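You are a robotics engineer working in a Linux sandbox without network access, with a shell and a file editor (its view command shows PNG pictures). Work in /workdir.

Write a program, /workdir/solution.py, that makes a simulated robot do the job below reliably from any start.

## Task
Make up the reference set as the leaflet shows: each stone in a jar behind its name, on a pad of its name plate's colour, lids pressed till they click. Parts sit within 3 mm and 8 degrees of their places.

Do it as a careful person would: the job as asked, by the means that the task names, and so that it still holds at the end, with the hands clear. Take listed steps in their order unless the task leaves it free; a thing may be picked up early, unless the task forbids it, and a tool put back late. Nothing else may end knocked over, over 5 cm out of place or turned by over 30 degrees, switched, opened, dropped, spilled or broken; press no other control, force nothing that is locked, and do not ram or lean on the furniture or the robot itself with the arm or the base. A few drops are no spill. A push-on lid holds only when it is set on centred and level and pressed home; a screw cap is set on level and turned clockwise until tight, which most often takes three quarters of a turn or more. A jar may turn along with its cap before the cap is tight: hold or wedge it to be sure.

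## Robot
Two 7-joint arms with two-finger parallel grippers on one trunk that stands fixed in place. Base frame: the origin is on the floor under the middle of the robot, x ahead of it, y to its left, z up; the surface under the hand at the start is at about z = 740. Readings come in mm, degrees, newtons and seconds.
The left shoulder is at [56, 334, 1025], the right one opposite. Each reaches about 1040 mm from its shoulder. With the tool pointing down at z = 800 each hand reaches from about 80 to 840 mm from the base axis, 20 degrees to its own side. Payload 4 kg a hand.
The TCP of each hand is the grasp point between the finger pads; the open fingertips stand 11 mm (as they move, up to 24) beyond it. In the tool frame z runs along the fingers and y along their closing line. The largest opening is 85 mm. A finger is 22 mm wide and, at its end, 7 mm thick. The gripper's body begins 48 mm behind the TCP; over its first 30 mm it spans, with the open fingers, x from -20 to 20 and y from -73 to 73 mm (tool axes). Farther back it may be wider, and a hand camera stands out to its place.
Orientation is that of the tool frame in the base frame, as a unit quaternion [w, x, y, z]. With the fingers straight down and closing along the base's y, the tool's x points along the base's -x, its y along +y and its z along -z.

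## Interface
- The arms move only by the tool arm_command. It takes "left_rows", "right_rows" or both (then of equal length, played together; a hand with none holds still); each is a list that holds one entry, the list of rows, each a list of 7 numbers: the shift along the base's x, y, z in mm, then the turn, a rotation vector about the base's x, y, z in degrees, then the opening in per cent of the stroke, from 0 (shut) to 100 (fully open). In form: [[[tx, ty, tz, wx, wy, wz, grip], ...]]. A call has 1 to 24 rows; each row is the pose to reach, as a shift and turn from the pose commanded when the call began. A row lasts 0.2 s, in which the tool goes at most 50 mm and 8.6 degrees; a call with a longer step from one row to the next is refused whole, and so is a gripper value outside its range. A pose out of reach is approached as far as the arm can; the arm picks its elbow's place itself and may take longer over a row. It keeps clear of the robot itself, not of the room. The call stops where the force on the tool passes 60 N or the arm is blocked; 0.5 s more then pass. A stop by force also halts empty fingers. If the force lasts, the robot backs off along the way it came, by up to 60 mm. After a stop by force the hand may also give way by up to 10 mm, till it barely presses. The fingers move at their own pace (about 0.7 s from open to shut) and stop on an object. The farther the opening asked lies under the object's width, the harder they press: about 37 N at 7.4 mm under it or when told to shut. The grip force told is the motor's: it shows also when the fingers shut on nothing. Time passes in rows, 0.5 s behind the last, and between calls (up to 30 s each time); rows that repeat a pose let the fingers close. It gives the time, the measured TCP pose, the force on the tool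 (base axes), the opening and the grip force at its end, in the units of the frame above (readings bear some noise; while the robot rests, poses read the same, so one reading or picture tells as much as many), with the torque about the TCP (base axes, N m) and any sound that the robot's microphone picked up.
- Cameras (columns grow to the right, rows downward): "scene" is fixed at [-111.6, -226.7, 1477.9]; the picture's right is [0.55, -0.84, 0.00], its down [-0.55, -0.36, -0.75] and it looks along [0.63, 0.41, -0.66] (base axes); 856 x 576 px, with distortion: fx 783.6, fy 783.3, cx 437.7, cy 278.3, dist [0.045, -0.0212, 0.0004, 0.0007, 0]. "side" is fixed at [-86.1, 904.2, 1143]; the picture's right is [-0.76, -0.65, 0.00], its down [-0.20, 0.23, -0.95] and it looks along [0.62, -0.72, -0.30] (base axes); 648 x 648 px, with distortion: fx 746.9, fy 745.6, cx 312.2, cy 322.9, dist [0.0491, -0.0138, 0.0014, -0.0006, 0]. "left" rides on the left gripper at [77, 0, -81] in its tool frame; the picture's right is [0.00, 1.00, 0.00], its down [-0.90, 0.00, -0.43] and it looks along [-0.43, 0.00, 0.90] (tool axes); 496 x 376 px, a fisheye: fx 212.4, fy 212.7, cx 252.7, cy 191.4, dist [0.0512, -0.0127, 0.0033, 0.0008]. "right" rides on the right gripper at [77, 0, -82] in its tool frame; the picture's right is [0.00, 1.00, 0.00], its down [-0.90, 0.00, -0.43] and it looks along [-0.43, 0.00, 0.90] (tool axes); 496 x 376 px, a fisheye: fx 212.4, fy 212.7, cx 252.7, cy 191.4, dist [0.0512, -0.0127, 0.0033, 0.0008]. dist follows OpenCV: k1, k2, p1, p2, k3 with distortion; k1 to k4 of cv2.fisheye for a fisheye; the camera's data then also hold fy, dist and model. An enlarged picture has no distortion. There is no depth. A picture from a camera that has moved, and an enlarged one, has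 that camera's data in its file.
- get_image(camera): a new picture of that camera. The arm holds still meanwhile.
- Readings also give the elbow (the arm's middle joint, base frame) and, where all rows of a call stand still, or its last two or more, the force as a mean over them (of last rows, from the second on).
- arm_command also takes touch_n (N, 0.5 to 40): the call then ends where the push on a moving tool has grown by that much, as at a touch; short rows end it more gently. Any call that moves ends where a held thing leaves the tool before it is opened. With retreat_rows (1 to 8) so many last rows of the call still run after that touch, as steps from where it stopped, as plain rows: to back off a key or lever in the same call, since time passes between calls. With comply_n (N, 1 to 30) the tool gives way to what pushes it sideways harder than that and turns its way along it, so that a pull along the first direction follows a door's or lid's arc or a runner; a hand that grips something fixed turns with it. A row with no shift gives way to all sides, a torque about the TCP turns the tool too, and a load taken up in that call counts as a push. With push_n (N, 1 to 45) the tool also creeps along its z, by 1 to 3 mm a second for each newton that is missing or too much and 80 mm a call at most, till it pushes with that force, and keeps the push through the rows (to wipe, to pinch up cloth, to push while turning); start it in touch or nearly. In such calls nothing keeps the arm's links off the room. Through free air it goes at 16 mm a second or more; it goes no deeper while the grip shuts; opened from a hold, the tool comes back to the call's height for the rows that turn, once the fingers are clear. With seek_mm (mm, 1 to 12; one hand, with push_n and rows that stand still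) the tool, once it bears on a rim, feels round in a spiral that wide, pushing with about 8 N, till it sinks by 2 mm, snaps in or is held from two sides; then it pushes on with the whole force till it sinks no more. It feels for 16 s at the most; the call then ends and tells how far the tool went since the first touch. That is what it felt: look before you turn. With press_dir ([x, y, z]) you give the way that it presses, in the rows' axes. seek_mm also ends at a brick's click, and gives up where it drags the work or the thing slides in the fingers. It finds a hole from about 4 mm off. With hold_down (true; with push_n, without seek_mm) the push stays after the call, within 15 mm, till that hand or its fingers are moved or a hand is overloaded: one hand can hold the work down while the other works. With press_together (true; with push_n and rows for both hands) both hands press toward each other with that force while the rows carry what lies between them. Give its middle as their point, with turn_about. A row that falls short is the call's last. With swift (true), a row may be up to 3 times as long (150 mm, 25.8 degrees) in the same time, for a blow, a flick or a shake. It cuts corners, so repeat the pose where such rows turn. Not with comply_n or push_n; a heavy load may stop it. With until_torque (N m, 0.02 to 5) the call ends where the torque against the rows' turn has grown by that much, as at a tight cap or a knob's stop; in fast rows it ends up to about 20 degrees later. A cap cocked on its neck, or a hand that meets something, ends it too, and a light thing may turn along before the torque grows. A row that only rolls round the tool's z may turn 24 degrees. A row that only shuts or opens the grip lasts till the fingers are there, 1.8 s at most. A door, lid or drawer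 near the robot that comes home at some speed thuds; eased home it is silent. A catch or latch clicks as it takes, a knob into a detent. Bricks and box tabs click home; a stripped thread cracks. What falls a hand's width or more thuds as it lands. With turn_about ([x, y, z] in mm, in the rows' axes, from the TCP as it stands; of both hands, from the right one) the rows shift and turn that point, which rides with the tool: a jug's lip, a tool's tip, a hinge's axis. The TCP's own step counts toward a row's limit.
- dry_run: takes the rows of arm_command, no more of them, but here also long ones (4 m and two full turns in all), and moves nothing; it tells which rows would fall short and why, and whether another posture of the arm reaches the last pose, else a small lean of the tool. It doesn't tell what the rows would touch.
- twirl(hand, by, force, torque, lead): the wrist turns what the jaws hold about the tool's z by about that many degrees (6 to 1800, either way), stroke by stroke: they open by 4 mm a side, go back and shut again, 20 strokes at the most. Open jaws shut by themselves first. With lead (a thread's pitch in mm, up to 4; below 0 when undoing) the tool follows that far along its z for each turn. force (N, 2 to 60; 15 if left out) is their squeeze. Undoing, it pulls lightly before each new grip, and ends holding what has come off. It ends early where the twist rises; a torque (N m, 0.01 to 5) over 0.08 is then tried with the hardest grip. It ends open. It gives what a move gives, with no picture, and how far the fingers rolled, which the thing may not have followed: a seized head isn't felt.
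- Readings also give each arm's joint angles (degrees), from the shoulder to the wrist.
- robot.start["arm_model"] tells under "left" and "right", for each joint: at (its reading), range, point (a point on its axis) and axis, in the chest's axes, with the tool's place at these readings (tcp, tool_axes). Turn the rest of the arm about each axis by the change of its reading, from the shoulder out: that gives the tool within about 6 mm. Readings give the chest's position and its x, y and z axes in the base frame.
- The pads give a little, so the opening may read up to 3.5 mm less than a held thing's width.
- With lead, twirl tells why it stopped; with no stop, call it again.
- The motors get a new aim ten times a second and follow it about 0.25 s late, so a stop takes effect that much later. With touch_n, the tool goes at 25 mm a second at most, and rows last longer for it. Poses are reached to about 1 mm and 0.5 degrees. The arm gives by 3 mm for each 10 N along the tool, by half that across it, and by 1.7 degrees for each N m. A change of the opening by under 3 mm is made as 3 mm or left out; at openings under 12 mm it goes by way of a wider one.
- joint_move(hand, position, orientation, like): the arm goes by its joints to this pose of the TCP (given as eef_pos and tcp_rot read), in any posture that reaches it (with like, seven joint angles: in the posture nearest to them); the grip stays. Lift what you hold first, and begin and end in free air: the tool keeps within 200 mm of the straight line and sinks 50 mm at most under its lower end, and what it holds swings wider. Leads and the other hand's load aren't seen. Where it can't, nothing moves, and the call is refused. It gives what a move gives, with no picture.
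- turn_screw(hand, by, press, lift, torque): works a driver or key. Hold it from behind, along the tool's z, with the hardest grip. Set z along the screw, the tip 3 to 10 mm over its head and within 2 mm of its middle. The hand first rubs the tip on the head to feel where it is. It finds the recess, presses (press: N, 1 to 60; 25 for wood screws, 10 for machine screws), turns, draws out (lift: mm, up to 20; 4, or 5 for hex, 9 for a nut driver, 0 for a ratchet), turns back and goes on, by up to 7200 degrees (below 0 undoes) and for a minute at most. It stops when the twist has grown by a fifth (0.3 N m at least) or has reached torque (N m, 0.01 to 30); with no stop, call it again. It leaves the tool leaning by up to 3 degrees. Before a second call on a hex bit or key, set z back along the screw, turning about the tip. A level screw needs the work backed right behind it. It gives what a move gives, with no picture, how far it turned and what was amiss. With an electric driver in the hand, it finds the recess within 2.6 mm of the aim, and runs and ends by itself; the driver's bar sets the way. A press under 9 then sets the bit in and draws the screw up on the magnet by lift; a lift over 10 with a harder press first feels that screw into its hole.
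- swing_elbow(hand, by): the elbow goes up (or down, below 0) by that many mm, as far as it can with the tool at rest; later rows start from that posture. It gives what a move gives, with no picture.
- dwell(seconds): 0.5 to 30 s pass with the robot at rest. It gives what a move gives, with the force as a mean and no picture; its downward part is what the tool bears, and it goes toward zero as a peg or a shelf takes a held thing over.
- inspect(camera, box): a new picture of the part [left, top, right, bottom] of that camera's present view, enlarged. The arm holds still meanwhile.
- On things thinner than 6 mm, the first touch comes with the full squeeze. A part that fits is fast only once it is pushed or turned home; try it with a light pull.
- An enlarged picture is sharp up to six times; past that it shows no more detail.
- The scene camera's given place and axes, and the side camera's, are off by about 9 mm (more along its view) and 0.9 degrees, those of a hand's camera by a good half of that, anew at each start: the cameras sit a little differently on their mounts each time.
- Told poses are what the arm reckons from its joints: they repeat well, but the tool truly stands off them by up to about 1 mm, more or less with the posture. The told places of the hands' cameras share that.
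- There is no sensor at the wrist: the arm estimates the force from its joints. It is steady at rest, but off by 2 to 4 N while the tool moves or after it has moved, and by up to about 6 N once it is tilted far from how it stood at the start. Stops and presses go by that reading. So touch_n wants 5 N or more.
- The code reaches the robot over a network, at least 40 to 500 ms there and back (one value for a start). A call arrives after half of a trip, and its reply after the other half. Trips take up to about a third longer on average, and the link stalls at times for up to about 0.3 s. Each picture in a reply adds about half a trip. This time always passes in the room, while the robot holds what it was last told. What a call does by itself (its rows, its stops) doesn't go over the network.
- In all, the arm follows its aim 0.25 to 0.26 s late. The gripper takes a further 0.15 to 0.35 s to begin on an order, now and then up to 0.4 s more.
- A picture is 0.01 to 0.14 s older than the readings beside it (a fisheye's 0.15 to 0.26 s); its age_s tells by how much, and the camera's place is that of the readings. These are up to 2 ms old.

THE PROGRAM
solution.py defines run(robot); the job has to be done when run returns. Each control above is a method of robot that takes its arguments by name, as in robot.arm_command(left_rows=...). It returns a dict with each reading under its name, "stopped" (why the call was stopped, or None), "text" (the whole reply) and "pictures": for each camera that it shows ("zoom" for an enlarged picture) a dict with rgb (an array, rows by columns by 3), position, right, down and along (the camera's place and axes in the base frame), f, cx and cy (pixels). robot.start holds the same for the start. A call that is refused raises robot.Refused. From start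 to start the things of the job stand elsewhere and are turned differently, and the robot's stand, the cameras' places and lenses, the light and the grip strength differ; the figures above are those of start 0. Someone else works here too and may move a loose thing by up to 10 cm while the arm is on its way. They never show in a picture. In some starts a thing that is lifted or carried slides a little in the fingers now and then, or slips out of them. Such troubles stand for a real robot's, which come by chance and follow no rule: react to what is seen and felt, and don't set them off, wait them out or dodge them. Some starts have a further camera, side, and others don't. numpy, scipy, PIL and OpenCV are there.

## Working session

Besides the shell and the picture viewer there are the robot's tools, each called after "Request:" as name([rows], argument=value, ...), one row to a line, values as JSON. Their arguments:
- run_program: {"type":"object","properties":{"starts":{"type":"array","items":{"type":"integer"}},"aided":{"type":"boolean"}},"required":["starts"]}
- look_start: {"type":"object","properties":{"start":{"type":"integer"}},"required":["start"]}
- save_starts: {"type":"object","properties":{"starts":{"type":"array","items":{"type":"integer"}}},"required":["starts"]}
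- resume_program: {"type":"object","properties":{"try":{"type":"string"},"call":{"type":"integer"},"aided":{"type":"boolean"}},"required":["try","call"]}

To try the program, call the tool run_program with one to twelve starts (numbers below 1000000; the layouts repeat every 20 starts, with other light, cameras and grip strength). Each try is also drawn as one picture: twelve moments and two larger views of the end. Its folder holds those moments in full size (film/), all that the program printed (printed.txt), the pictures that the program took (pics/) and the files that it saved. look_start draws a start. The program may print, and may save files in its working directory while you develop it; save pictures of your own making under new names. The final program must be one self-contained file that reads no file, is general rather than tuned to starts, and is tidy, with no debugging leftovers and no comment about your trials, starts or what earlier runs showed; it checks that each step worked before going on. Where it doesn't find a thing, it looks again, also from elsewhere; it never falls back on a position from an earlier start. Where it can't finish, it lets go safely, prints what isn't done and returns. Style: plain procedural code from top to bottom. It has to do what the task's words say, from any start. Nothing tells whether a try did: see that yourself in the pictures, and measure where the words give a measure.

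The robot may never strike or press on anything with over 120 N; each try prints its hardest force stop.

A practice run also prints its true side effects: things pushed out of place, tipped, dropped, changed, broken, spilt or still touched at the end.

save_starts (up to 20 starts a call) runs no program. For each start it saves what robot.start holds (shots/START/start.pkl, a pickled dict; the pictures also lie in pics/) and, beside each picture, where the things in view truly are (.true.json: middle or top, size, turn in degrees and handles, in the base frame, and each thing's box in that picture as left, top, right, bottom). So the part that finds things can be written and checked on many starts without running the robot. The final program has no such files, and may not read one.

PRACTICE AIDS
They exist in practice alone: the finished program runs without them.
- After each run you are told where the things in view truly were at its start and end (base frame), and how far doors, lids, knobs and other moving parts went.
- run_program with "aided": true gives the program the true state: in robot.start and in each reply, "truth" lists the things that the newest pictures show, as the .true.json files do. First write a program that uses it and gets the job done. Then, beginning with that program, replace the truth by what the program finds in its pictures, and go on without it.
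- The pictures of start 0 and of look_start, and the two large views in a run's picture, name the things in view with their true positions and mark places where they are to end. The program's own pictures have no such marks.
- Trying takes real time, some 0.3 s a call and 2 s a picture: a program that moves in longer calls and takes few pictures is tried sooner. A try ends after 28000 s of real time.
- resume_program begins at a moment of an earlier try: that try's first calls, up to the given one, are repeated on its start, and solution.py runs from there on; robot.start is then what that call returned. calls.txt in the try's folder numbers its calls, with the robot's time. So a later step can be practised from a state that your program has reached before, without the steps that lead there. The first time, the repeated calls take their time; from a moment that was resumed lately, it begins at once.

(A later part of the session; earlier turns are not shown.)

```bash
cd /workdir; cat > summ.py <<'E'
import json,glob,pickle,numpy as np
def truth(s):
    T={}
    for f in sorted(glob.glob(f'shots/{s}/pics/*.true.json')):
        for t in json.load(open(f))['things']:
            T[(t['name'],tuple(t['centre']))]=t
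    return sorted(T.values(),key=lambda t:t['name'])
if __name__=='__main__':
  for s in range(20):
    d=pickle.load(open(f'shots/{s}/start.pkl','rb'))
    print('==',s,list(d['pictures']),d['left_eef_pos'],d['right_eef_pos'],d['left_tcp_rot'],d['right_tcp_rot'],d['chest position'],d['pictures']['scene']['position'],d['pictures']['scene']['rgb'].shape,d['pictures']['left']['rgb'].shape)
    for t in truth(s): print('   ',t['name'],t['centre'],t['size'],t['yaw'],t['tilt'])
E
python3 summ.py
```

```text
== 0 ['scene', 'right', 'left', 'side'] [454.7, 297.8, 1073.5] [529.0, -125.4, 1002.9] [0.001, -0.001, 1.0, 0.0] [0.001, -0.001, 1.0, 0.0] [0.1, 0.3, 1024.7] [-111.6 -226.7 1477.9] (576, 856, 3) (376, 496, 3)
    agate stone [470.0, -31.0, 746.0] [22.0, 16.0, 12.0] 6.0 0
    amber stone [584.0, 145.0, 746.0] [21.0, 19.0, 13.0] 90.0 0
    gem jar [441.0, 443.0, 751.0] [45.0, 45.0, 22.0] -95.0 0
    gem jar [469.0, 545.0, 751.0] [45.0, 45.0, 22.0] -93.0 0
    gem jar [514.0, 413.0, 751.0] [45.0, 45.0, 22.0] -88.0 0
    gem jar [577.0, 540.0, 751.0] [45.0, 45.0, 22.0] -103.0 0
    jade stone [525.0, -59.0, 746.0] [22.0, 17.0, 12.0] -58.0 0
    jar holder [422.0, 216.0, 752.0] [270.0, 90.0, 25.0] -122.0 0
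    jar lid [400.0, -41.0, 752.0] [46.0, 46.0, 24.0] -128.0 0
    jar lid [680.0, -113.0, 752.0] [46.0, 46.0, 24.0] -65.0 0
    jar lid [588.0, -79.0, 752.0] [46.0, 46.0, 24.0] -84.0 0
    jar pad [577.0, 220.0, 751.0] [32.0, 32.0, 22.0] 5.0 0
    jar pad [615.0, 357.0, 751.0] [32.0, 32.0, 22.0] -90.0 0
    jar pad [640.0, 138.0, 751.0] [32.0, 32.0, 22.0] -22.0 0
    jar pad [573.0, 298.0, 751.0] [32.0, 32.0, 22.0] -121.0 0
    lapis stone [430.0, 38.0, 745.0] [20.0, 20.0, 11.0] -47.0 0
== 1 ['scene', 'right', 'left', 'side'] [480.4, 254.2, 1051.7] [425.2, -174.9, 1073.7] [0.0, 0.0, 1.0, 0.0] [0.0, -0.001, 1.0, 0.0] [-0.1, -0.1, 1024.6] [  78.2 -226.9 1538. ] (576, 856, 3) (376, 496, 3)
    agate stone [485.0, -40.0, 746.0] [22.0, 16.0, 12.0] 38.0 0
    amber stone [424.0, -10.0, 746.0] [21.0, 19.0, 13.0] -76.0 0
    gem jar [456.0, 316.0, 751.0] [45.0, 45.0, 22.0] -118.0 0
    gem jar [549.0, 378.0, 751.0] [45.0, 45.0, 22.0] -112.0 0
    gem jar [624.0, 385.0, 751.0] [45.0, 45.0, 22.0] -117.0 0
    gem jar [573.0, 501.0, 751.0] [45.0, 45.0, 22.0] -97.0 0
    jade stone [633.0, -81.0, 746.0] [22.0, 17.0, 12.0] -156.0 0
    jar holder [494.0, 128.0, 752.0] [270.0, 90.0, 25.0] 159.0 0
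    jar lid [477.0, -155.0, 752.0] [46.0, 46.0, 24.0] -113.0 0
    jar lid [605.0, -163.0, 752.0] [46.0, 46.0, 24.0] -75.0 0
    jar lid [717.0, -100.0, 752.0] [46.0, 46.0, 24.0] -110.0 0
    jar pad [599.0, 284.0, 751.0] [32.0, 32.0, 22.0] -92.0 0
    jar pad [681.0, 273.0, 751.0] [32.0, 32.0, 22.0] 16.0 0
    jar pad [698.0, 84.0, 751.0] [32.0, 32.0, 22.0] -105.0 0
    jar pad [700.0, 139.0, 751.0] [32.0, 32.0, 22.0] 15.0 0
    lapis stone [623.0, -38.0, 745.0] [20.0, 20.0, 11.0] 151.0 0
== 2 ['scene', 'right', 'left', 'side'] [436.9, 142.9, 1078.8] [483.6, -248.0, 1027.2] [0.0, 0.0, 1.0, 0.0] [0.001, 0.0, 1.0, 0.0] [0.1, 0.0, 1024.9] [ 233.   713.  1408.9] (576, 856, 3) (376, 496, 3)
    agate stone [561.0, -121.0, 746.0] [22.0, 16.0, 12.0] 6.0 0
    amber stone [533.0, -158.0, 746.0] [21.0, 19.0, 13.0] -82.0 0
    gem jar [491.0, 278.0, 751.0] [45.0, 45.0, 22.0] -69.0 0
    gem jar [393.0, 288.0, 751.0] [45.0, 45.0, 22.0] -92.0 0
    gem jar [579.0, 277.0, 751.0] [45.0, 45.0, 22.0] 147.0 0
    gem jar [544.0, 371.0, 751.0] [45.0, 45.0, 22.0] -126.0 0
    jade stone [536.0, -213.0, 746.0] [22.0, 17.0, 12.0] -120.0 0
    jar holder [529.0, 70.0, 752.0] [270.0, 90.0, 25.0] -85.0 0
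    jar lid [420.0, -118.0, 752.0] [46.0, 46.0, 24.0] -113.0 0
    jar lid [575.0, -289.0, 752.0] [46.0, 46.0, 24.0] -109.0 0
    jar lid [622.0, -198.0, 752.0] [46.0, 46.0, 24.0] -79.0 0
    jar pad [623.0, 115.0, 751.0] [32.0, 32.0, 22.0] 49.0 0
    jar pad [644.0, 171.0, 751.0] [32.0, 32.0, 22.0] -102.0 0
    jar pad [642.0, -52.0, 751.0] [32.0, 32.0, 22.0] -99.0 0
    jar pad [621.0, 57.0, 751.0] [32.0, 32.0, 22.0] -92.0 0
    lapis stone [430.0, -35.0, 745.0] [20.0, 20.0, 11.0] -14.0 0
== 3 ['scene', 'right', 'left', 'side'] [490.7, 232.6, 1018.2] [452.6, -81.6, 1069.7] [0.001, 0.0, 1.0, 0.0] [0.0, 0.0, 1.0, 0.0] [-0.1, 0.1, 1024.9] [ 370.   912.9 1405.2] (576, 856, 3) (376, 496, 3)
    agate stone [528.0, 6.0, 746.0] [22.0, 16.0, 12.0] -6.0 0
    amber stone [524.0, 179.0, 746.0] [21.0, 19.0, 13.0] -75.0 0
    gem jar [497.0, 328.0, 751.0] [45.0, 45.0, 22.0] -64.0 0
    gem jar [523.0, 496.0, 751.0] [45.0, 45.0, 22.0] -111.0 0
    gem jar [642.0, 434.0, 751.0] [45.0, 45.0, 22.0] 152.0 0
    gem jar [727.0, 536.0, 751.0] [45.0, 45.0, 22.0] -86.0 0
    jade stone [691.0, 24.0, 746.0] [22.0, 17.0, 12.0] -119.0 0
    jar holder [630.0, 209.0, 752.0] [270.0, 90.0, 25.0] -90.0 0
    jar lid [472.0, 10.0, 752.0] [46.0, 46.0, 24.0] -88.0 0
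    jar lid [606.0, -75.0, 752.0] [46.0, 46.0, 24.0] 96.0 0
    jar lid [715.0, -58.0, 752.0] [46.0, 46.0, 24.0] -65.0 0
    jar pad [712.0, 291.0, 751.0] [32.0, 32.0, 22.0] 101.0 0
    jar pad [709.0, 405.0, 751.0] [32.0, 32.0, 22.0] -77.0 0
    jar pad [725.0, 149.0, 751.0] [32.0, 32.0, 22.0] -91.0 0
    jar pad [720.0, 215.0, 751.0] [32.0, 32.0, 22.0] -56.0 0
    lapis stone [648.0, -3.0, 745.0] [20.0, 20.0, 11.0] -38.0 0
== 4 ['scene', 'right', 'left', 'side'] [478.3, 258.7, 1035.6] [496.4, -222.1, 1004.1] [0.0, -0.001, 1.0, 0.0] [0.0, 0.0, 1.0, 0.0] [0.1, -0.0, 1024.7] [  28.2 -365.  1469.6] (576, 856, 3) (376, 496, 3)
    agate stone [594.0, -35.0, 746.0] [22.0, 16.0, 12.0] 18.0 0
    amber stone [508.0, 52.0, 746.0] [21.0, 19.0, 13.0] -66.0 0
    gem jar [510.0, 338.0, 751.0] [45.0, 45.0, 22.0] -82.0 0
    gem jar [465.0, 441.0, 751.0] [45.0, 45.0, 22.0] -72.0 0
    gem jar [662.0, 342.0, 751.0] [45.0, 45.0, 22.0] -74.0 0
    gem jar [655.0, 445.0, 751.0] [45.0, 45.0, 22.0] -114.0 0
    jade stone [638.0, -80.0, 746.0] [22.0, 17.0, 12.0] -113.0 0
    jar holder [460.0, 192.0, 752.0] [270.0, 90.0, 25.0] 13.0 0
    jar lid [494.0, -173.0, 752.0] [46.0, 46.0, 24.0] -81.0 0
    jar lid [617.0, -204.0, 752.0] [46.0, 46.0, 24.0] -73.0 0
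    jar lid [695.0, -159.0, 752.0] [46.0, 46.0, 24.0] -102.0 0
    jar pad [645.0, 162.0, 751.0] [32.0, 32.0, 22.0] -175.0 0
    jar pad [650.0, 268.0, 751.0] [32.0, 32.0, 22.0] -33.0 0
    jar pad [675.0, 21.0, 751.0] [32.0, 32.0, 22.0] 25.0 0
    jar pad [675.0, 89.0, 751.0] [32.0, 32.0, 22.0] -101.0 0
    lapis stone [465.0, -51.0, 745.0] [20.0, 20.0, 11.0] -56.0 0
== 5 ['scene', 'right', 'left', 'side'] [495.3, 223.9, 1059.8] [481.4, -251.9, 1012.6] [0.0, 0.0, 1.0, 0.0] [0.0, -0.001, 1.0, 0.0] [0.0, -0.1, 1025.0] [ 296.5  791.6 1353.9] (576, 856, 3) (376, 496, 3)
    agate stone [535.0, -20.0, 746.0] [22.0, 16.0, 12.0] -27.0 0
    amber stone [580.0, -46.0, 746.0] [21.0, 19.0, 13.0] -57.0 0
    gem jar [554.0, 257.0, 751.0] [45.0, 45.0, 22.0] 22.0 0
    gem jar [476.0, 350.0, 751.0] [45.0, 45.0, 22.0] -90.0 0
    gem jar [558.0, 343.0, 751.0] [45.0, 45.0, 22.0] 177.0 0
    gem jar [678.0, 401.0, 751.0] [45.0, 45.0, 22.0] -87.0 0
    jade stone [624.0, -145.0, 746.0] [22.0, 17.0, 12.0] -89.0 0
    jar holder [483.0, 92.0, 752.0] [270.0, 90.0, 25.0] 167.0 0
    jar lid [474.0, -114.0, 752.0] [46.0, 46.0, 24.0] -91.0 0
    jar lid [556.0, -244.0, 752.0] [46.0, 46.0, 24.0] -81.0 0
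    jar lid [699.0, -133.0, 752.0] [46.0, 46.0, 24.0] -111.0 0
    jar pad [617.0, 245.0, 751.0] [32.0, 32.0, 22.0] -90.0 0
    jar pad [679.0, 187.0, 751.0] [32.0, 32.0, 22.0] -99.0 0
    jar pad [671.0, 29.0, 751.0] [32.0, 32.0, 22.0] -100.0 0
    jar pad [669.0, 85.0, 751.0] [32.0, 32.0, 22.0] 154.0 0
    lapis stone [582.0, -94.0, 745.0] [20.0, 20.0, 11.0] -28.0 0
== 6 ['scene', 'right', 'left', 'side'] [426.6, 171.3, 1075.7] [514.3, -176.8, 1011.9] [0.0, -0.001, 1.0, 0.0] [0.001, 0.0, 1.0, 0.0] [0.1, -0.1, 1024.8] [  34.1  728.2 1381. ] (576, 856, 3) (376, 496, 3)
    agate stone [435.0, -73.0, 746.0] [22.0, 16.0, 12.0] 10.0 0
    amber stone [368.0, -39.0, 746.0] [21.0, 19.0, 13.0] -100.0 0
    gem jar [535.0, 216.0, 751.0] [45.0, 45.0, 22.0] -105.0 0
    gem jar [358.0, 360.0, 751.0] [45.0, 45.0, 22.0] -111.0 0
    gem jar [568.0, 319.0, 751.0] [45.0, 45.0, 22.0] -175.0 0
    gem jar [533.0, 399.0, 751.0] [45.0, 45.0, 22.0] -81.0 0
    jade stone [624.0, -56.0, 746.0] [22.0, 17.0, 12.0] 73.0 0
    jar holder [380.0, 147.0, 752.0] [270.0, 90.0, 25.0] -85.0 0
    jar lid [493.0, -204.0, 752.0] [46.0, 46.0, 24.0] -87.0 0
    jar lid [626.0, -199.0, 752.0] [46.0, 46.0, 24.0] -87.0 0
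    jar lid [609.0, -134.0, 752.0] [46.0, 46.0, 24.0] -91.0 0
    jar pad [615.0, 191.0, 751.0] [32.0, 32.0, 22.0] -108.0 0
    jar pad [659.0, 283.0, 751.0] [32.0, 32.0, 22.0] -86.0 0
    jar pad [628.0, 44.0, 751.0] [32.0, 32.0, 22.0] -78.0 0
    jar pad [536.0, 110.0, 751.0] [32.0, 32.0, 22.0] -147.0 0
    lapis stone [483.0, 43.0, 745.0] [20.0, 20.0, 11.0] -77.0 0
== 7 ['scene', 'right', 'left', 'side'] [465.2, 282.2, 1059.0] [429.4, -163.5, 1084.8] [0.001, 0.0, 1.0, 0.0] [0.0, 0.0, 1.0, 0.0] [-0.0, -0.0, 1024.9] [ 166.2 -876.8 1643.5] (576, 856, 3) (376, 496, 3)
    agate stone [349.0, -15.0, 746.0] [22.0, 16.0, 12.0] 12.0 0
    amber stone [443.0, 76.0, 746.0] [21.0, 19.0, 13.0] -46.0 0
    gem jar [393.0, 342.0, 751.0] [45.0, 45.0, 22.0] -108.0 0
    gem jar [472.0, 383.0, 751.0] [45.0, 45.0, 22.0] -77.0 0
    gem jar [581.0, 330.0, 751.0] [45.0, 45.0, 22.0] -87.0 0
    gem jar [561.0, 394.0, 751.0] [45.0, 45.0, 22.0] -82.0 0
    jade stone [616.0, -37.0, 746.0] [22.0, 17.0, 12.0] -107.0 0
    jar holder [373.0, 182.0, 752.0] [270.0, 90.0, 25.0] -171.0 0
    jar lid [482.0, -195.0, 752.0] [46.0, 46.0, 24.0] -87.0 0
    jar lid [570.0, -244.0, 752.0] [46.0, 46.0, 24.0] -109.0 0
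    jar lid [656.0, -150.0, 752.0] [46.0, 46.0, 24.0] -60.0 0
    jar pad [581.0, 135.0, 751.0] [32.0, 32.0, 22.0] -120.0 0
    jar pad [553.0, 245.0, 751.0] [32.0, 32.0, 22.0] -86.0 0
    jar pad [632.0, 78.0, 751.0] [32.0, 32.0, 22.0] -76.0 0
    jar pad [610.0, 197.0, 751.0] [32.0, 32.0, 22.0] -47.0 0
    lapis stone [470.0, 2.0, 745.0] [20.0, 20.0, 11.0] -9.0 0
== 8 ['scene', 'right', 'left', 'side'] [430.6, 159.8, 1064.3] [463.1, -285.0, 1026.0] [0.0, 0.0, 1.0, 0.0] [0.0, 0.0, 1.0, 0.0] [0.0, -0.1, 1024.9] [ 409.   820.4 1425.7] (576, 856, 3) (376, 496, 3)
    agate stone [378.0, -106.0, 746.0] [22.0, 16.0, 12.0] 6.0 0
    amber stone [508.0, -96.0, 746.0] [21.0, 19.0, 13.0] -87.0 0
    gem jar [407.0, 313.0, 751.0] [45.0, 45.0, 22.0] -84.0 0
    gem jar [495.0, 339.0, 751.0] [45.0, 45.0, 22.0] -56.0 0
    gem jar [588.0, 316.0, 751.0] [45.0, 45.0, 22.0] -102.0 0
    gem jar [679.0, 423.0, 751.0] [45.0, 45.0, 22.0] -106.0 0
    jade stone [434.0, -74.0, 746.0] [22.0, 17.0, 12.0] -110.0 0
    jar holder [468.0, 127.0, 752.0] [270.0, 90.0, 25.0] 56.0 0
    jar lid [448.0, -258.0, 752.0] [46.0, 46.0, 24.0] -151.0 0
    jar lid [595.0, -207.0, 752.0] [46.0, 46.0, 24.0] -72.0 0
    jar lid [627.0, -117.0, 752.0] [46.0, 46.0, 24.0] -87.0 0
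    jar pad [617.0, 158.0, 751.0] [32.0, 32.0, 22.0] -94.0 0
    jar pad [621.0, 241.0, 751.0] [32.0, 32.0, 22.0] -98.0 0
    jar pad [624.0, 47.0, 751.0] [32.0, 32.0, 22.0] -82.0 0
    jar pad [627.0, 103.0, 751.0] [32.0, 32.0, 22.0] -88.0 0
    lapis stone [556.0, -73.0, 745.0] [20.0, 20.0, 11.0] -56.0 0
== 9 ['scene', 'right', 'left', 'side'] [437.1, 143.4, 1090.1] [413.5, -201.5, 1082.4] [0.0, 0.0, 1.0, 0.0] [0.001, -0.001, 1.0, 0.0] [0.0, -0.1, 1024.8] [ 157.7  998.2 1547.7] (576, 856, 3) (376, 496, 3)
    agate stone [401.0, -135.0, 746.0] [22.0, 16.0, 12.0] -20.0 0
    amber stone [459.0, -115.0, 746.0] [21.0, 19.0, 13.0] -109.0 0
    gem jar [464.0, 269.0, 751.0] [45.0, 45.0, 22.0] -96.0 0
    gem jar [395.0, 356.0, 751.0] [45.0, 45.0, 22.0] -116.0 0
    gem jar [583.0, 272.0, 751.0] [45.0, 45.0, 22.0] -104.0 0
    gem jar [506.0, 352.0, 751.0] [45.0, 45.0, 22.0] -62.0 0
    jade stone [555.0, -190.0, 746.0] [22.0, 17.0, 12.0] 160.0 0
    jar holder [490.0, 65.0, 752.0] [270.0, 90.0, 25.0] -103.0 0
    jar lid [424.0, -207.0, 752.0] [46.0, 46.0, 24.0] -77.0 0
    jar lid [495.0, -287.0, 752.0] [46.0, 46.0, 24.0] -156.0 0
    jar lid [723.0, -142.0, 752.0] [46.0, 46.0, 24.0] -97.0 0
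    jar pad [632.0, 112.0, 751.0] [32.0, 32.0, 22.0] -77.0 0
    jar pad [633.0, 210.0, 751.0] [32.0, 32.0, 22.0] -84.0 0
    jar pad [618.0, 2.0, 751.0] [32.0, 32.0, 22.0] -93.0 0
    jar pad [603.0, 55.0, 751.0] [32.0, 32.0, 22.0] -79.0 0
    lapis stone [542.0, -112.0, 745.0] [20.0, 20.0, 11.0] -22.0 0
== 10 ['scene', 'right', 'left', 'side'] [413.6, 202.1, 1087.3] [443.2, -122.7, 1037.6] [0.0, 0.0, 1.0, 0.001] [0.0, 0.0, 1.0, 0.0] [-0.0, 0.0, 1024.7] [ 171.9  831.4 1353.4] (576, 856, 3) (376, 496, 3)
    agate stone [468.0, -89.0, 746.0] [22.0, 16.0, 12.0] -8.0 0
    amber stone [455.0, 38.0, 746.0] [21.0, 19.0, 13.0] -44.0 0
    gem jar [437.0, 342.0, 751.0] [45.0, 45.0, 22.0] -68.0 0
    gem jar [491.0, 453.0, 751.0] [45.0, 45.0, 22.0] -84.0 0
    gem jar [636.0, 390.0, 751.0] [45.0, 45.0, 22.0] -108.0 0
    gem jar [611.0, 480.0, 751.0] [45.0, 45.0, 22.0] -67.0 0
    jade stone [436.0, -40.0, 746.0] [22.0, 17.0, 12.0] -141.0 0
    jar holder [437.0, 204.0, 752.0] [270.0, 90.0, 25.0] 9.0 0
    jar lid [428.0, -183.0, 752.0] [46.0, 46.0, 24.0] -89.0 0
    jar lid [538.0, -189.0, 752.0] [46.0, 46.0, 24.0] -91.0 0
    jar lid [633.0, -117.0, 752.0] [46.0, 46.0, 24.0] -108.0 0
    jar pad [634.0, 234.0, 751.0] [32.0, 32.0, 22.0] -100.0 0
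    jar pad [555.0, 356.0, 751.0] [32.0, 32.0, 22.0] -112.0 0
    jar pad [602.0, 5.0, 751.0] [32.0, 32.0, 22.0] 128.0 0
    jar pad [638.0, 144.0, 751.0] [32.0, 32.0, 22.0] -72.0 0
    lapis stone [612.0, -48.0, 745.0] [20.0, 20.0, 11.0] 74.0 0
== 11 ['scene', 'right', 'left', 'side'] [428.3, 167.7, 1091.6] [496.8, -220.5, 1006.6] [0.0, 0.0, 1.0, 0.0] [0.0, 0.0, 1.0, 0.0] [0.2, -0.1, 1024.8] [ 254.9  830.4 1332.3] (576, 856, 3) (376, 496, 3)
    agate stone [420.0, -84.0, 746.0] [22.0, 16.0, 12.0] -96.0 0
    amber stone [465.0, -51.0, 746.0] [21.0, 19.0, 13.0] -47.0 0
    gem jar [470.0, 270.0, 751.0] [45.0, 45.0, 22.0] -92.0 0
    gem jar [361.0, 335.0, 751.0] [45.0, 45.0, 22.0] -56.0 0
    gem jar [536.0, 277.0, 751.0] [45.0, 45.0, 22.0] -78.0 0
    gem jar [556.0, 429.0, 751.0] [45.0, 45.0, 22.0] -62.0 0
    jade stone [576.0, -113.0, 746.0] [22.0, 17.0, 12.0] -113.0 0
    jar holder [413.0, 92.0, 752.0] [270.0, 90.0, 25.0] -162.0 0
    jar lid [413.0, -215.0, 752.0] [46.0, 46.0, 24.0] -53.0 0
    jar lid [515.0, -225.0, 752.0] [46.0, 46.0, 24.0] -100.0 0
    jar lid [685.0, -134.0, 752.0] [46.0, 46.0, 24.0] -105.0 0
    jar pad [616.0, 171.0, 751.0] [32.0, 32.0, 22.0] -89.0 0
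    jar pad [608.0, 240.0, 751.0] [32.0, 32.0, 22.0] -20.0 0
    jar pad [534.0, -55.0, 751.0] [32.0, 32.0, 22.0] -125.0 0
    jar pad [617.0, 31.0, 751.0] [32.0, 32.0, 22.0] -80.0 0
    lapis stone [629.0, -86.0, 745.0] [20.0, 20.0, 11.0] -17.0 0
== 12 ['scene', 'right', 'left', 'side'] [476.8, 260.5, 1056.2] [423.2, -180.0, 1094.4] [0.0, -0.001, 1.0, 0.0] [0.001, -0.001, 1.0, 0.001] [0.3, -0.1, 1024.7] [  16.7 -291.5 1493.7] (576, 856, 3) (376, 496, 3)
    agate stone [532.0, -57.0, 746.0] [22.0, 16.0, 12.0] 10.0 0
    amber stone [533.0, 81.0, 746.0] [21.0, 19.0, 13.0] -105.0 0
    gem jar [449.0, 343.0, 751.0] [45.0, 45.0, 22.0] -99.0 0
    gem jar [546.0, 371.0, 751.0] [45.0, 45.0, 22.0] -104.0 0
    gem jar [637.0, 371.0, 751.0] [45.0, 45.0, 22.0] -81.0 0
    gem jar [610.0, 508.0, 751.0] [45.0, 45.0, 22.0] -64.0 0
    jade stone [487.0, 26.0, 746.0] [22.0, 17.0, 12.0] -145.0 0
    jar holder [454.0, 204.0, 752.0] [270.0, 90.0, 25.0] -20.0 0
    jar lid [459.0, -43.0, 752.0] [46.0, 46.0, 24.0] -55.0 0
    jar lid [627.0, -159.0, 752.0] [46.0, 46.0, 24.0] -14.0 0
    jar lid [729.0, -79.0, 752.0] [46.0, 46.0, 24.0] -73.0 0
    jar pad [663.0, 219.0, 751.0] [32.0, 32.0, 22.0] -86.0 0
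    jar pad [666.0, 290.0, 751.0] [32.0, 32.0, 22.0] -86.0 0
    jar pad [668.0, 57.0, 751.0] [32.0, 32.0, 22.0] -64.0 0
    jar pad [679.0, 161.0, 751.0] [32.0, 32.0, 22.0] -88.0 0
    lapis stone [581.0, -25.0, 745.0] [20.0, 20.0, 11.0] -9.0 0
== 13 ['scene', 'right', 'left', 'side'] [415.0, 198.2, 1090.6] [555.3, -292.0, 985.2] [0.0, -0.001, 1.0, 0.0] [0.0, 0.001, 1.0, -0.001] [0.1, -0.1, 1024.7] [ 146.2  729.6 1420.7] (576, 856, 3) (376, 496, 3)
    agate stone [476.0, -120.0, 746.0] [22.0, 16.0, 12.0] -33.0 0
    amber stone [427.0, -33.0, 746.0] [21.0, 19.0, 13.0] 145.0 0
    gem jar [460.0, 329.0, 751.0] [45.0, 45.0, 22.0] -94.0 0
    gem jar [393.0, 376.0, 751.0] [45.0, 45.0, 22.0] -77.0 0
    gem jar [565.0, 255.0, 751.0] [45.0, 45.0, 22.0] -66.0 0
    gem jar [607.0, 433.0, 751.0] [45.0, 45.0, 22.0] -51.0 0
    jade stone [621.0, -12.0, 746.0] [22.0, 17.0, 12.0] -132.0 0
    jar holder [444.0, 146.0, 752.0] [270.0, 90.0, 25.0] -81.0 0
    jar lid [498.0, -235.0, 752.0] [46.0, 46.0, 24.0] -54.0 0
    jar lid [570.0, -195.0, 752.0] [46.0, 46.0, 24.0] -90.0 0
    jar lid [678.0, -154.0, 752.0] [46.0, 46.0, 24.0] -120.0 0
    jar pad [548.0, 152.0, 751.0] [32.0, 32.0, 22.0] -120.0 0
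    jar pad [635.0, 203.0, 751.0] [32.0, 32.0, 22.0] -78.0 0
    jar pad [576.0, 82.0, 751.0] [32.0, 32.0, 22.0] -92.0 0
    jar pad [643.0, 129.0, 751.0] [32.0, 32.0, 22.0] 87.0 0
    lapis stone [575.0, 28.0, 745.0] [20.0, 20.0, 11.0] -25.0 0
== 14 ['scene', 'right', 'left', 'side'] [509.6, 188.4, 1036.5] [505.8, -198.4, 1023.3] [0.001, 0.0, 1.0, 0.0] [0.0, 0.0, 1.0, 0.0] [0.2, 0.2, 1024.9] [ 515.   823.1 1467.5] (576, 856, 3) (376, 496, 3)
    agate stone [364.0, -95.0, 746.0] [22.0, 16.0, 12.0] 22.0 0
    amber stone [529.0, 20.0, 746.0] [21.0, 19.0, 13.0] -98.0 0
    gem jar [474.0, 297.0, 751.0] [45.0, 45.0, 22.0] -105.0 0
    gem jar [387.0, 377.0, 751.0] [45.0, 45.0, 22.0] -103.0 0
    gem jar [660.0, 308.0, 751.0] [45.0, 45.0, 22.0] -107.0 0
    gem jar [492.0, 448.0, 751.0] [45.0, 45.0, 22.0] -103.0 0
    jade stone [475.0, 2.0, 746.0] [22.0, 17.0, 12.0] -89.0 0
    jar holder [397.0, 163.0, 752.0] [270.0, 90.0, 25.0] -10.0 0
    jar lid [416.0, -183.0, 752.0] [46.0, 46.0, 24.0] -107.0 0
    jar lid [485.0, -187.0, 752.0] [46.0, 46.0, 24.0] -91.0 0
    jar lid [561.0, -181.0, 752.0] [46.0, 46.0, 24.0] -123.0 0
    jar pad [645.0, 162.0, 751.0] [32.0, 32.0, 22.0] -97.0 0
    jar pad [587.0, 243.0, 751.0] [32.0, 32.0, 22.0] -110.0 0
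    jar pad [594.0, 37.0, 751.0] [32.0, 32.0, 22.0] -132.0 0
    jar pad [584.0, 130.0, 751.0] [32.0, 32.0, 22.0] -120.0 0
    lapis stone [600.0, -22.0, 745.0] [20.0, 20.0, 11.0] -20.0 0
== 15 ['scene', 'right', 'left', 'side'] [491.6, 230.5, 1070.0] [511.8, -182.7, 1016.9] [0.0, 0.001, 1.0, 0.0] [-0.001, 0.0, 1.0, 0.0] [0.1, 0.1, 1024.8] [ 204.6  674.  1602.7] (576, 856, 3) (376, 496, 3)
    agate stone [498.0, -96.0, 746.0] [22.0, 16.0, 12.0] 55.0 0
    amber stone [491.0, -34.0, 746.0] [21.0, 19.0, 13.0] -118.0 0
    gem jar [425.0, 376.0, 751.0] [45.0, 45.0, 22.0] 155.0 0
    gem jar [452.0, 460.0, 751.0] [45.0, 45.0, 22.0] -125.0 0
    gem jar [619.0, 370.0, 751.0] [45.0, 45.0, 22.0] -118.0 0
    gem jar [544.0, 495.0, 751.0] [45.0, 45.0, 22.0] -70.0 0
    jade stone [553.0, -113.0, 746.0] [22.0, 17.0, 12.0] -133.0 0
    jar holder [408.0, 165.0, 752.0] [270.0, 90.0, 25.0] 91.0 0
    jar lid [416.0, -64.0, 752.0] [46.0, 46.0, 24.0] -105.0 0
    jar lid [639.0, -174.0, 752.0] [46.0, 46.0, 24.0] -1.0 0
    jar lid [615.0, -100.0, 752.0] [46.0, 46.0, 24.0] -56.0 0
    jar pad [510.0, 305.0, 751.0] [32.0, 32.0, 22.0] -53.0 0
    jar pad [638.0, 229.0, 751.0] [32.0, 32.0, 22.0] -94.0 0
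    jar pad [537.0, 176.0, 751.0] [32.0, 32.0, 22.0] -75.0 0
    jar pad [640.0, 152.0, 751.0] [32.0, 32.0, 22.0] -77.0 0
    lapis stone [660.0, 36.0, 745.0] [20.0, 20.0, 11.0] -34.0 0
== 16 ['scene', 'right', 'left', 'side'] [441.8, 125.9, 1050.9] [540.1, -318.7, 999.6] [0.0, 0.0, 1.0, 0.0] [0.0, -0.001, 1.0, 0.0] [-0.0, -0.0, 1024.7] [ 189.1 -397.7 1622. ] (576, 856, 3) (376, 496, 3)
    agate stone [634.0, -181.0, 746.0] [22.0, 16.0, 12.0] -25.0 0
    amber stone [539.0, -113.0, 746.0] [21.0, 19.0, 13.0] -83.0 0
    gem jar [480.0, 222.0, 751.0] [45.0, 45.0, 22.0] -76.0 0
    gem jar [493.0, 392.0, 751.0] [45.0, 45.0, 22.0] -44.0 0
    gem jar [629.0, 284.0, 751.0] [45.0, 45.0, 22.0] -110.0 0
    gem jar [683.0, 392.0, 751.0] [45.0, 45.0, 22.0] -116.0 0
    jade stone [494.0, -57.0, 746.0] [22.0, 17.0, 12.0] -88.0 0
    jar holder [442.0, 102.0, 752.0] [270.0, 90.0, 25.0] 4.0 0
    jar lid [403.0, -201.0, 752.0] [46.0, 46.0, 24.0] 40.0 0
    jar lid [526.0, -236.0, 752.0] [46.0, 46.0, 24.0] -64.0 0
    jar lid [682.0, -244.0, 752.0] [46.0, 46.0, 24.0] 132.0 0
    jar pad [619.0, 172.0, 751.0] [32.0, 32.0, 22.0] -70.0 0
    jar pad [695.0, 152.0, 751.0] [32.0, 32.0, 22.0] -116.0 0
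    jar pad [677.0, 21.0, 751.0] [32.0, 32.0, 22.0] -109.0 0
    jar pad [682.0, 93.0, 751.0] [32.0, 32.0, 22.0] -109.0 0
    lapis stone [636.0, -141.0, 745.0] [20.0, 20.0, 11.0] -15.0 0
== 17 ['scene', 'right', 'left', 'side'] [429.9, 163.2, 1076.1] [497.4, -219.1, 1063.5] [0.0, -0.001, 1.0, 0.0] [0.001, 0.0, 1.0, -0.001] [-0.1, 0.0, 1024.7] [ 238.   769.3 1457.9] (576, 856, 3) (376, 496, 3)
    agate stone [489.0, 29.0, 746.0] [22.0, 16.0, 12.0] -5.0 0
    amber stone [510.0, -7.0, 746.0] [21.0, 19.0, 13.0] -95.0 0
    gem jar [558.0, 253.0, 751.0] [45.0, 45.0, 22.0] -84.0 0
    gem jar [533.0, 371.0, 751.0] [45.0, 45.0, 22.0] -63.0 0
    gem jar [658.0, 358.0, 751.0] [45.0, 45.0, 22.0] -135.0 0
    gem jar [660.0, 489.0, 751.0] [45.0, 45.0, 22.0] -58.0 0
    jade stone [609.0, 28.0, 746.0] [22.0, 17.0, 12.0] -119.0 0
    jar holder [465.0, 115.0, 752.0] [270.0, 90.0, 25.0] 179.0 0
    jar lid [421.0, -82.0, 752.0] [46.0, 46.0, 24.0] -120.0 0
    jar lid [562.0, -151.0, 752.0] [46.0, 46.0, 24.0] -65.0 0
    jar lid [652.0, -76.0, 752.0] [46.0, 46.0, 24.0] -108.0 0
    jar pad [659.0, 235.0, 751.0] [32.0, 32.0, 22.0] 152.0 0
    jar pad [654.0, 291.0, 751.0] [32.0, 32.0, 22.0] -99.0 0
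    jar pad [651.0, 86.0, 751.0] [32.0, 32.0, 22.0] -102.0 0
    jar pad [639.0, 146.0, 751.0] [32.0, 32.0, 22.0] -109.0 0
    lapis stone [577.0, -46.0, 745.0] [20.0, 20.0, 11.0] 47.0 0
== 18 ['scene', 'right', 'left', 'side'] [523.0, 147.3, 995.5] [506.1, -308.2, 1009.0] [0.0, 0.0, 1.0, 0.0] [0.0, 0.0, 1.0, 0.0] [-0.2, 0.1, 1024.8] [ 294.   744.5 1426.5] (576, 856, 3) (376, 496, 3)
    agate stone [528.0, -205.0, 746.0] [22.0, 16.0, 12.0] -63.0 0
    amber stone [516.0, -98.0, 746.0] [21.0, 19.0, 13.0] -93.0 0
    gem jar [591.0, 212.0, 751.0] [45.0, 45.0, 22.0] -95.0 0
    gem jar [537.0, 295.0, 751.0] [45.0, 45.0, 22.0] -113.0 0
    gem jar [660.0, 277.0, 751.0] [45.0, 45.0, 22.0] -81.0 0
    gem jar [713.0, 380.0, 751.0] [45.0, 45.0, 22.0] -127.0 0
    jade stone [475.0, -116.0, 746.0] [22.0, 17.0, 12.0] -139.0 0
    jar holder [450.0, 80.0, 752.0] [270.0, 90.0, 25.0] 84.0 0
    jar lid [544.0, -287.0, 752.0] [46.0, 46.0, 24.0] -91.0 0
    jar lid [616.0, -271.0, 752.0] [46.0, 46.0, 24.0] -76.0 0
    jar lid [748.0, -181.0, 752.0] [46.0, 46.0, 24.0] -75.0 0
    jar pad [585.0, 127.0, 751.0] [32.0, 32.0, 22.0] -86.0 0
    jar pad [665.0, 155.0, 751.0] [32.0, 32.0, 22.0] 91.0 0
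    jar pad [583.0, -89.0, 751.0] [32.0, 32.0, 22.0] -97.0 0
    jar pad [688.0, 67.0, 751.0] [32.0, 32.0, 22.0] -146.0 0
    lapis stone [687.0, -98.0, 745.0] [20.0, 20.0, 11.0] -45.0 0
== 19 ['scene', 'right', 'left', 'side'] [435.5, 146.8, 1054.2] [481.6, -252.0, 1053.5] [0.0, -0.001, 1.0, 0.0] [0.001, 0.0, 1.0, -0.001] [0.0, 0.1, 1024.9] [ 250.8  802.5 1329.8] (576, 856, 3) (376, 496, 3)
    agate stone [496.0, -127.0, 746.0] [22.0, 16.0, 12.0] -58.0 0
    amber stone [585.0, -88.0, 746.0] [21.0, 19.0, 13.0] -95.0 0
    gem jar [481.0, 334.0, 751.0] [45.0, 45.0, 22.0] -100.0 0
    gem jar [378.0, 382.0, 751.0] [45.0, 45.0, 22.0] -53.0 0
    gem jar [621.0, 329.0, 751.0] [45.0, 45.0, 22.0] -84.0 0
    gem jar [556.0, 401.0, 751.0] [45.0, 45.0, 22.0] -96.0 0
    jade stone [418.0, -58.0, 746.0] [22.0, 17.0, 12.0] -113.0 0
    jar holder [510.0, 141.0, 752.0] [270.0, 90.0, 25.0] -88.0 0
    jar lid [381.0, -148.0, 752.0] [46.0, 46.0, 24.0] -60.0 0
    jar lid [471.0, -198.0, 752.0] [46.0, 46.0, 24.0] -143.0 0
    jar lid [649.0, -178.0, 752.0] [46.0, 46.0, 24.0] -107.0 0
    jar pad [626.0, 172.0, 751.0] [32.0, 32.0, 22.0] -107.0 0
    jar pad [627.0, 257.0, 751.0] [32.0, 32.0, 22.0] -106.0 0
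    jar pad [640.0, 54.0, 751.0] [32.0, 32.0, 22.0] -9.0 0
    jar pad [628.0, 109.0, 751.0] [32.0, 32.0, 22.0] -80.0 0
    lapis stone [549.0, -39.0, 745.0] [20.0, 20.0, 11.0] -7.0 0
```

```bash
cd /workdir; mkdir -p v; python3 -c "
import cv2,numpy as np
for k in range(5):
    ims=[cv2.imread(f'shots/{s}/pics/000_scene.png') for s in range(4*k,4*k+4)]
    ims=[cv2.resize(i,(856,576)) for i in ims]
    cv2.imwrite(f'v/m{k}.png',np.vstack([np.hstack(ims[:2]),np.hstack(ims[2:])]))
"
```

```text
(no output)
```

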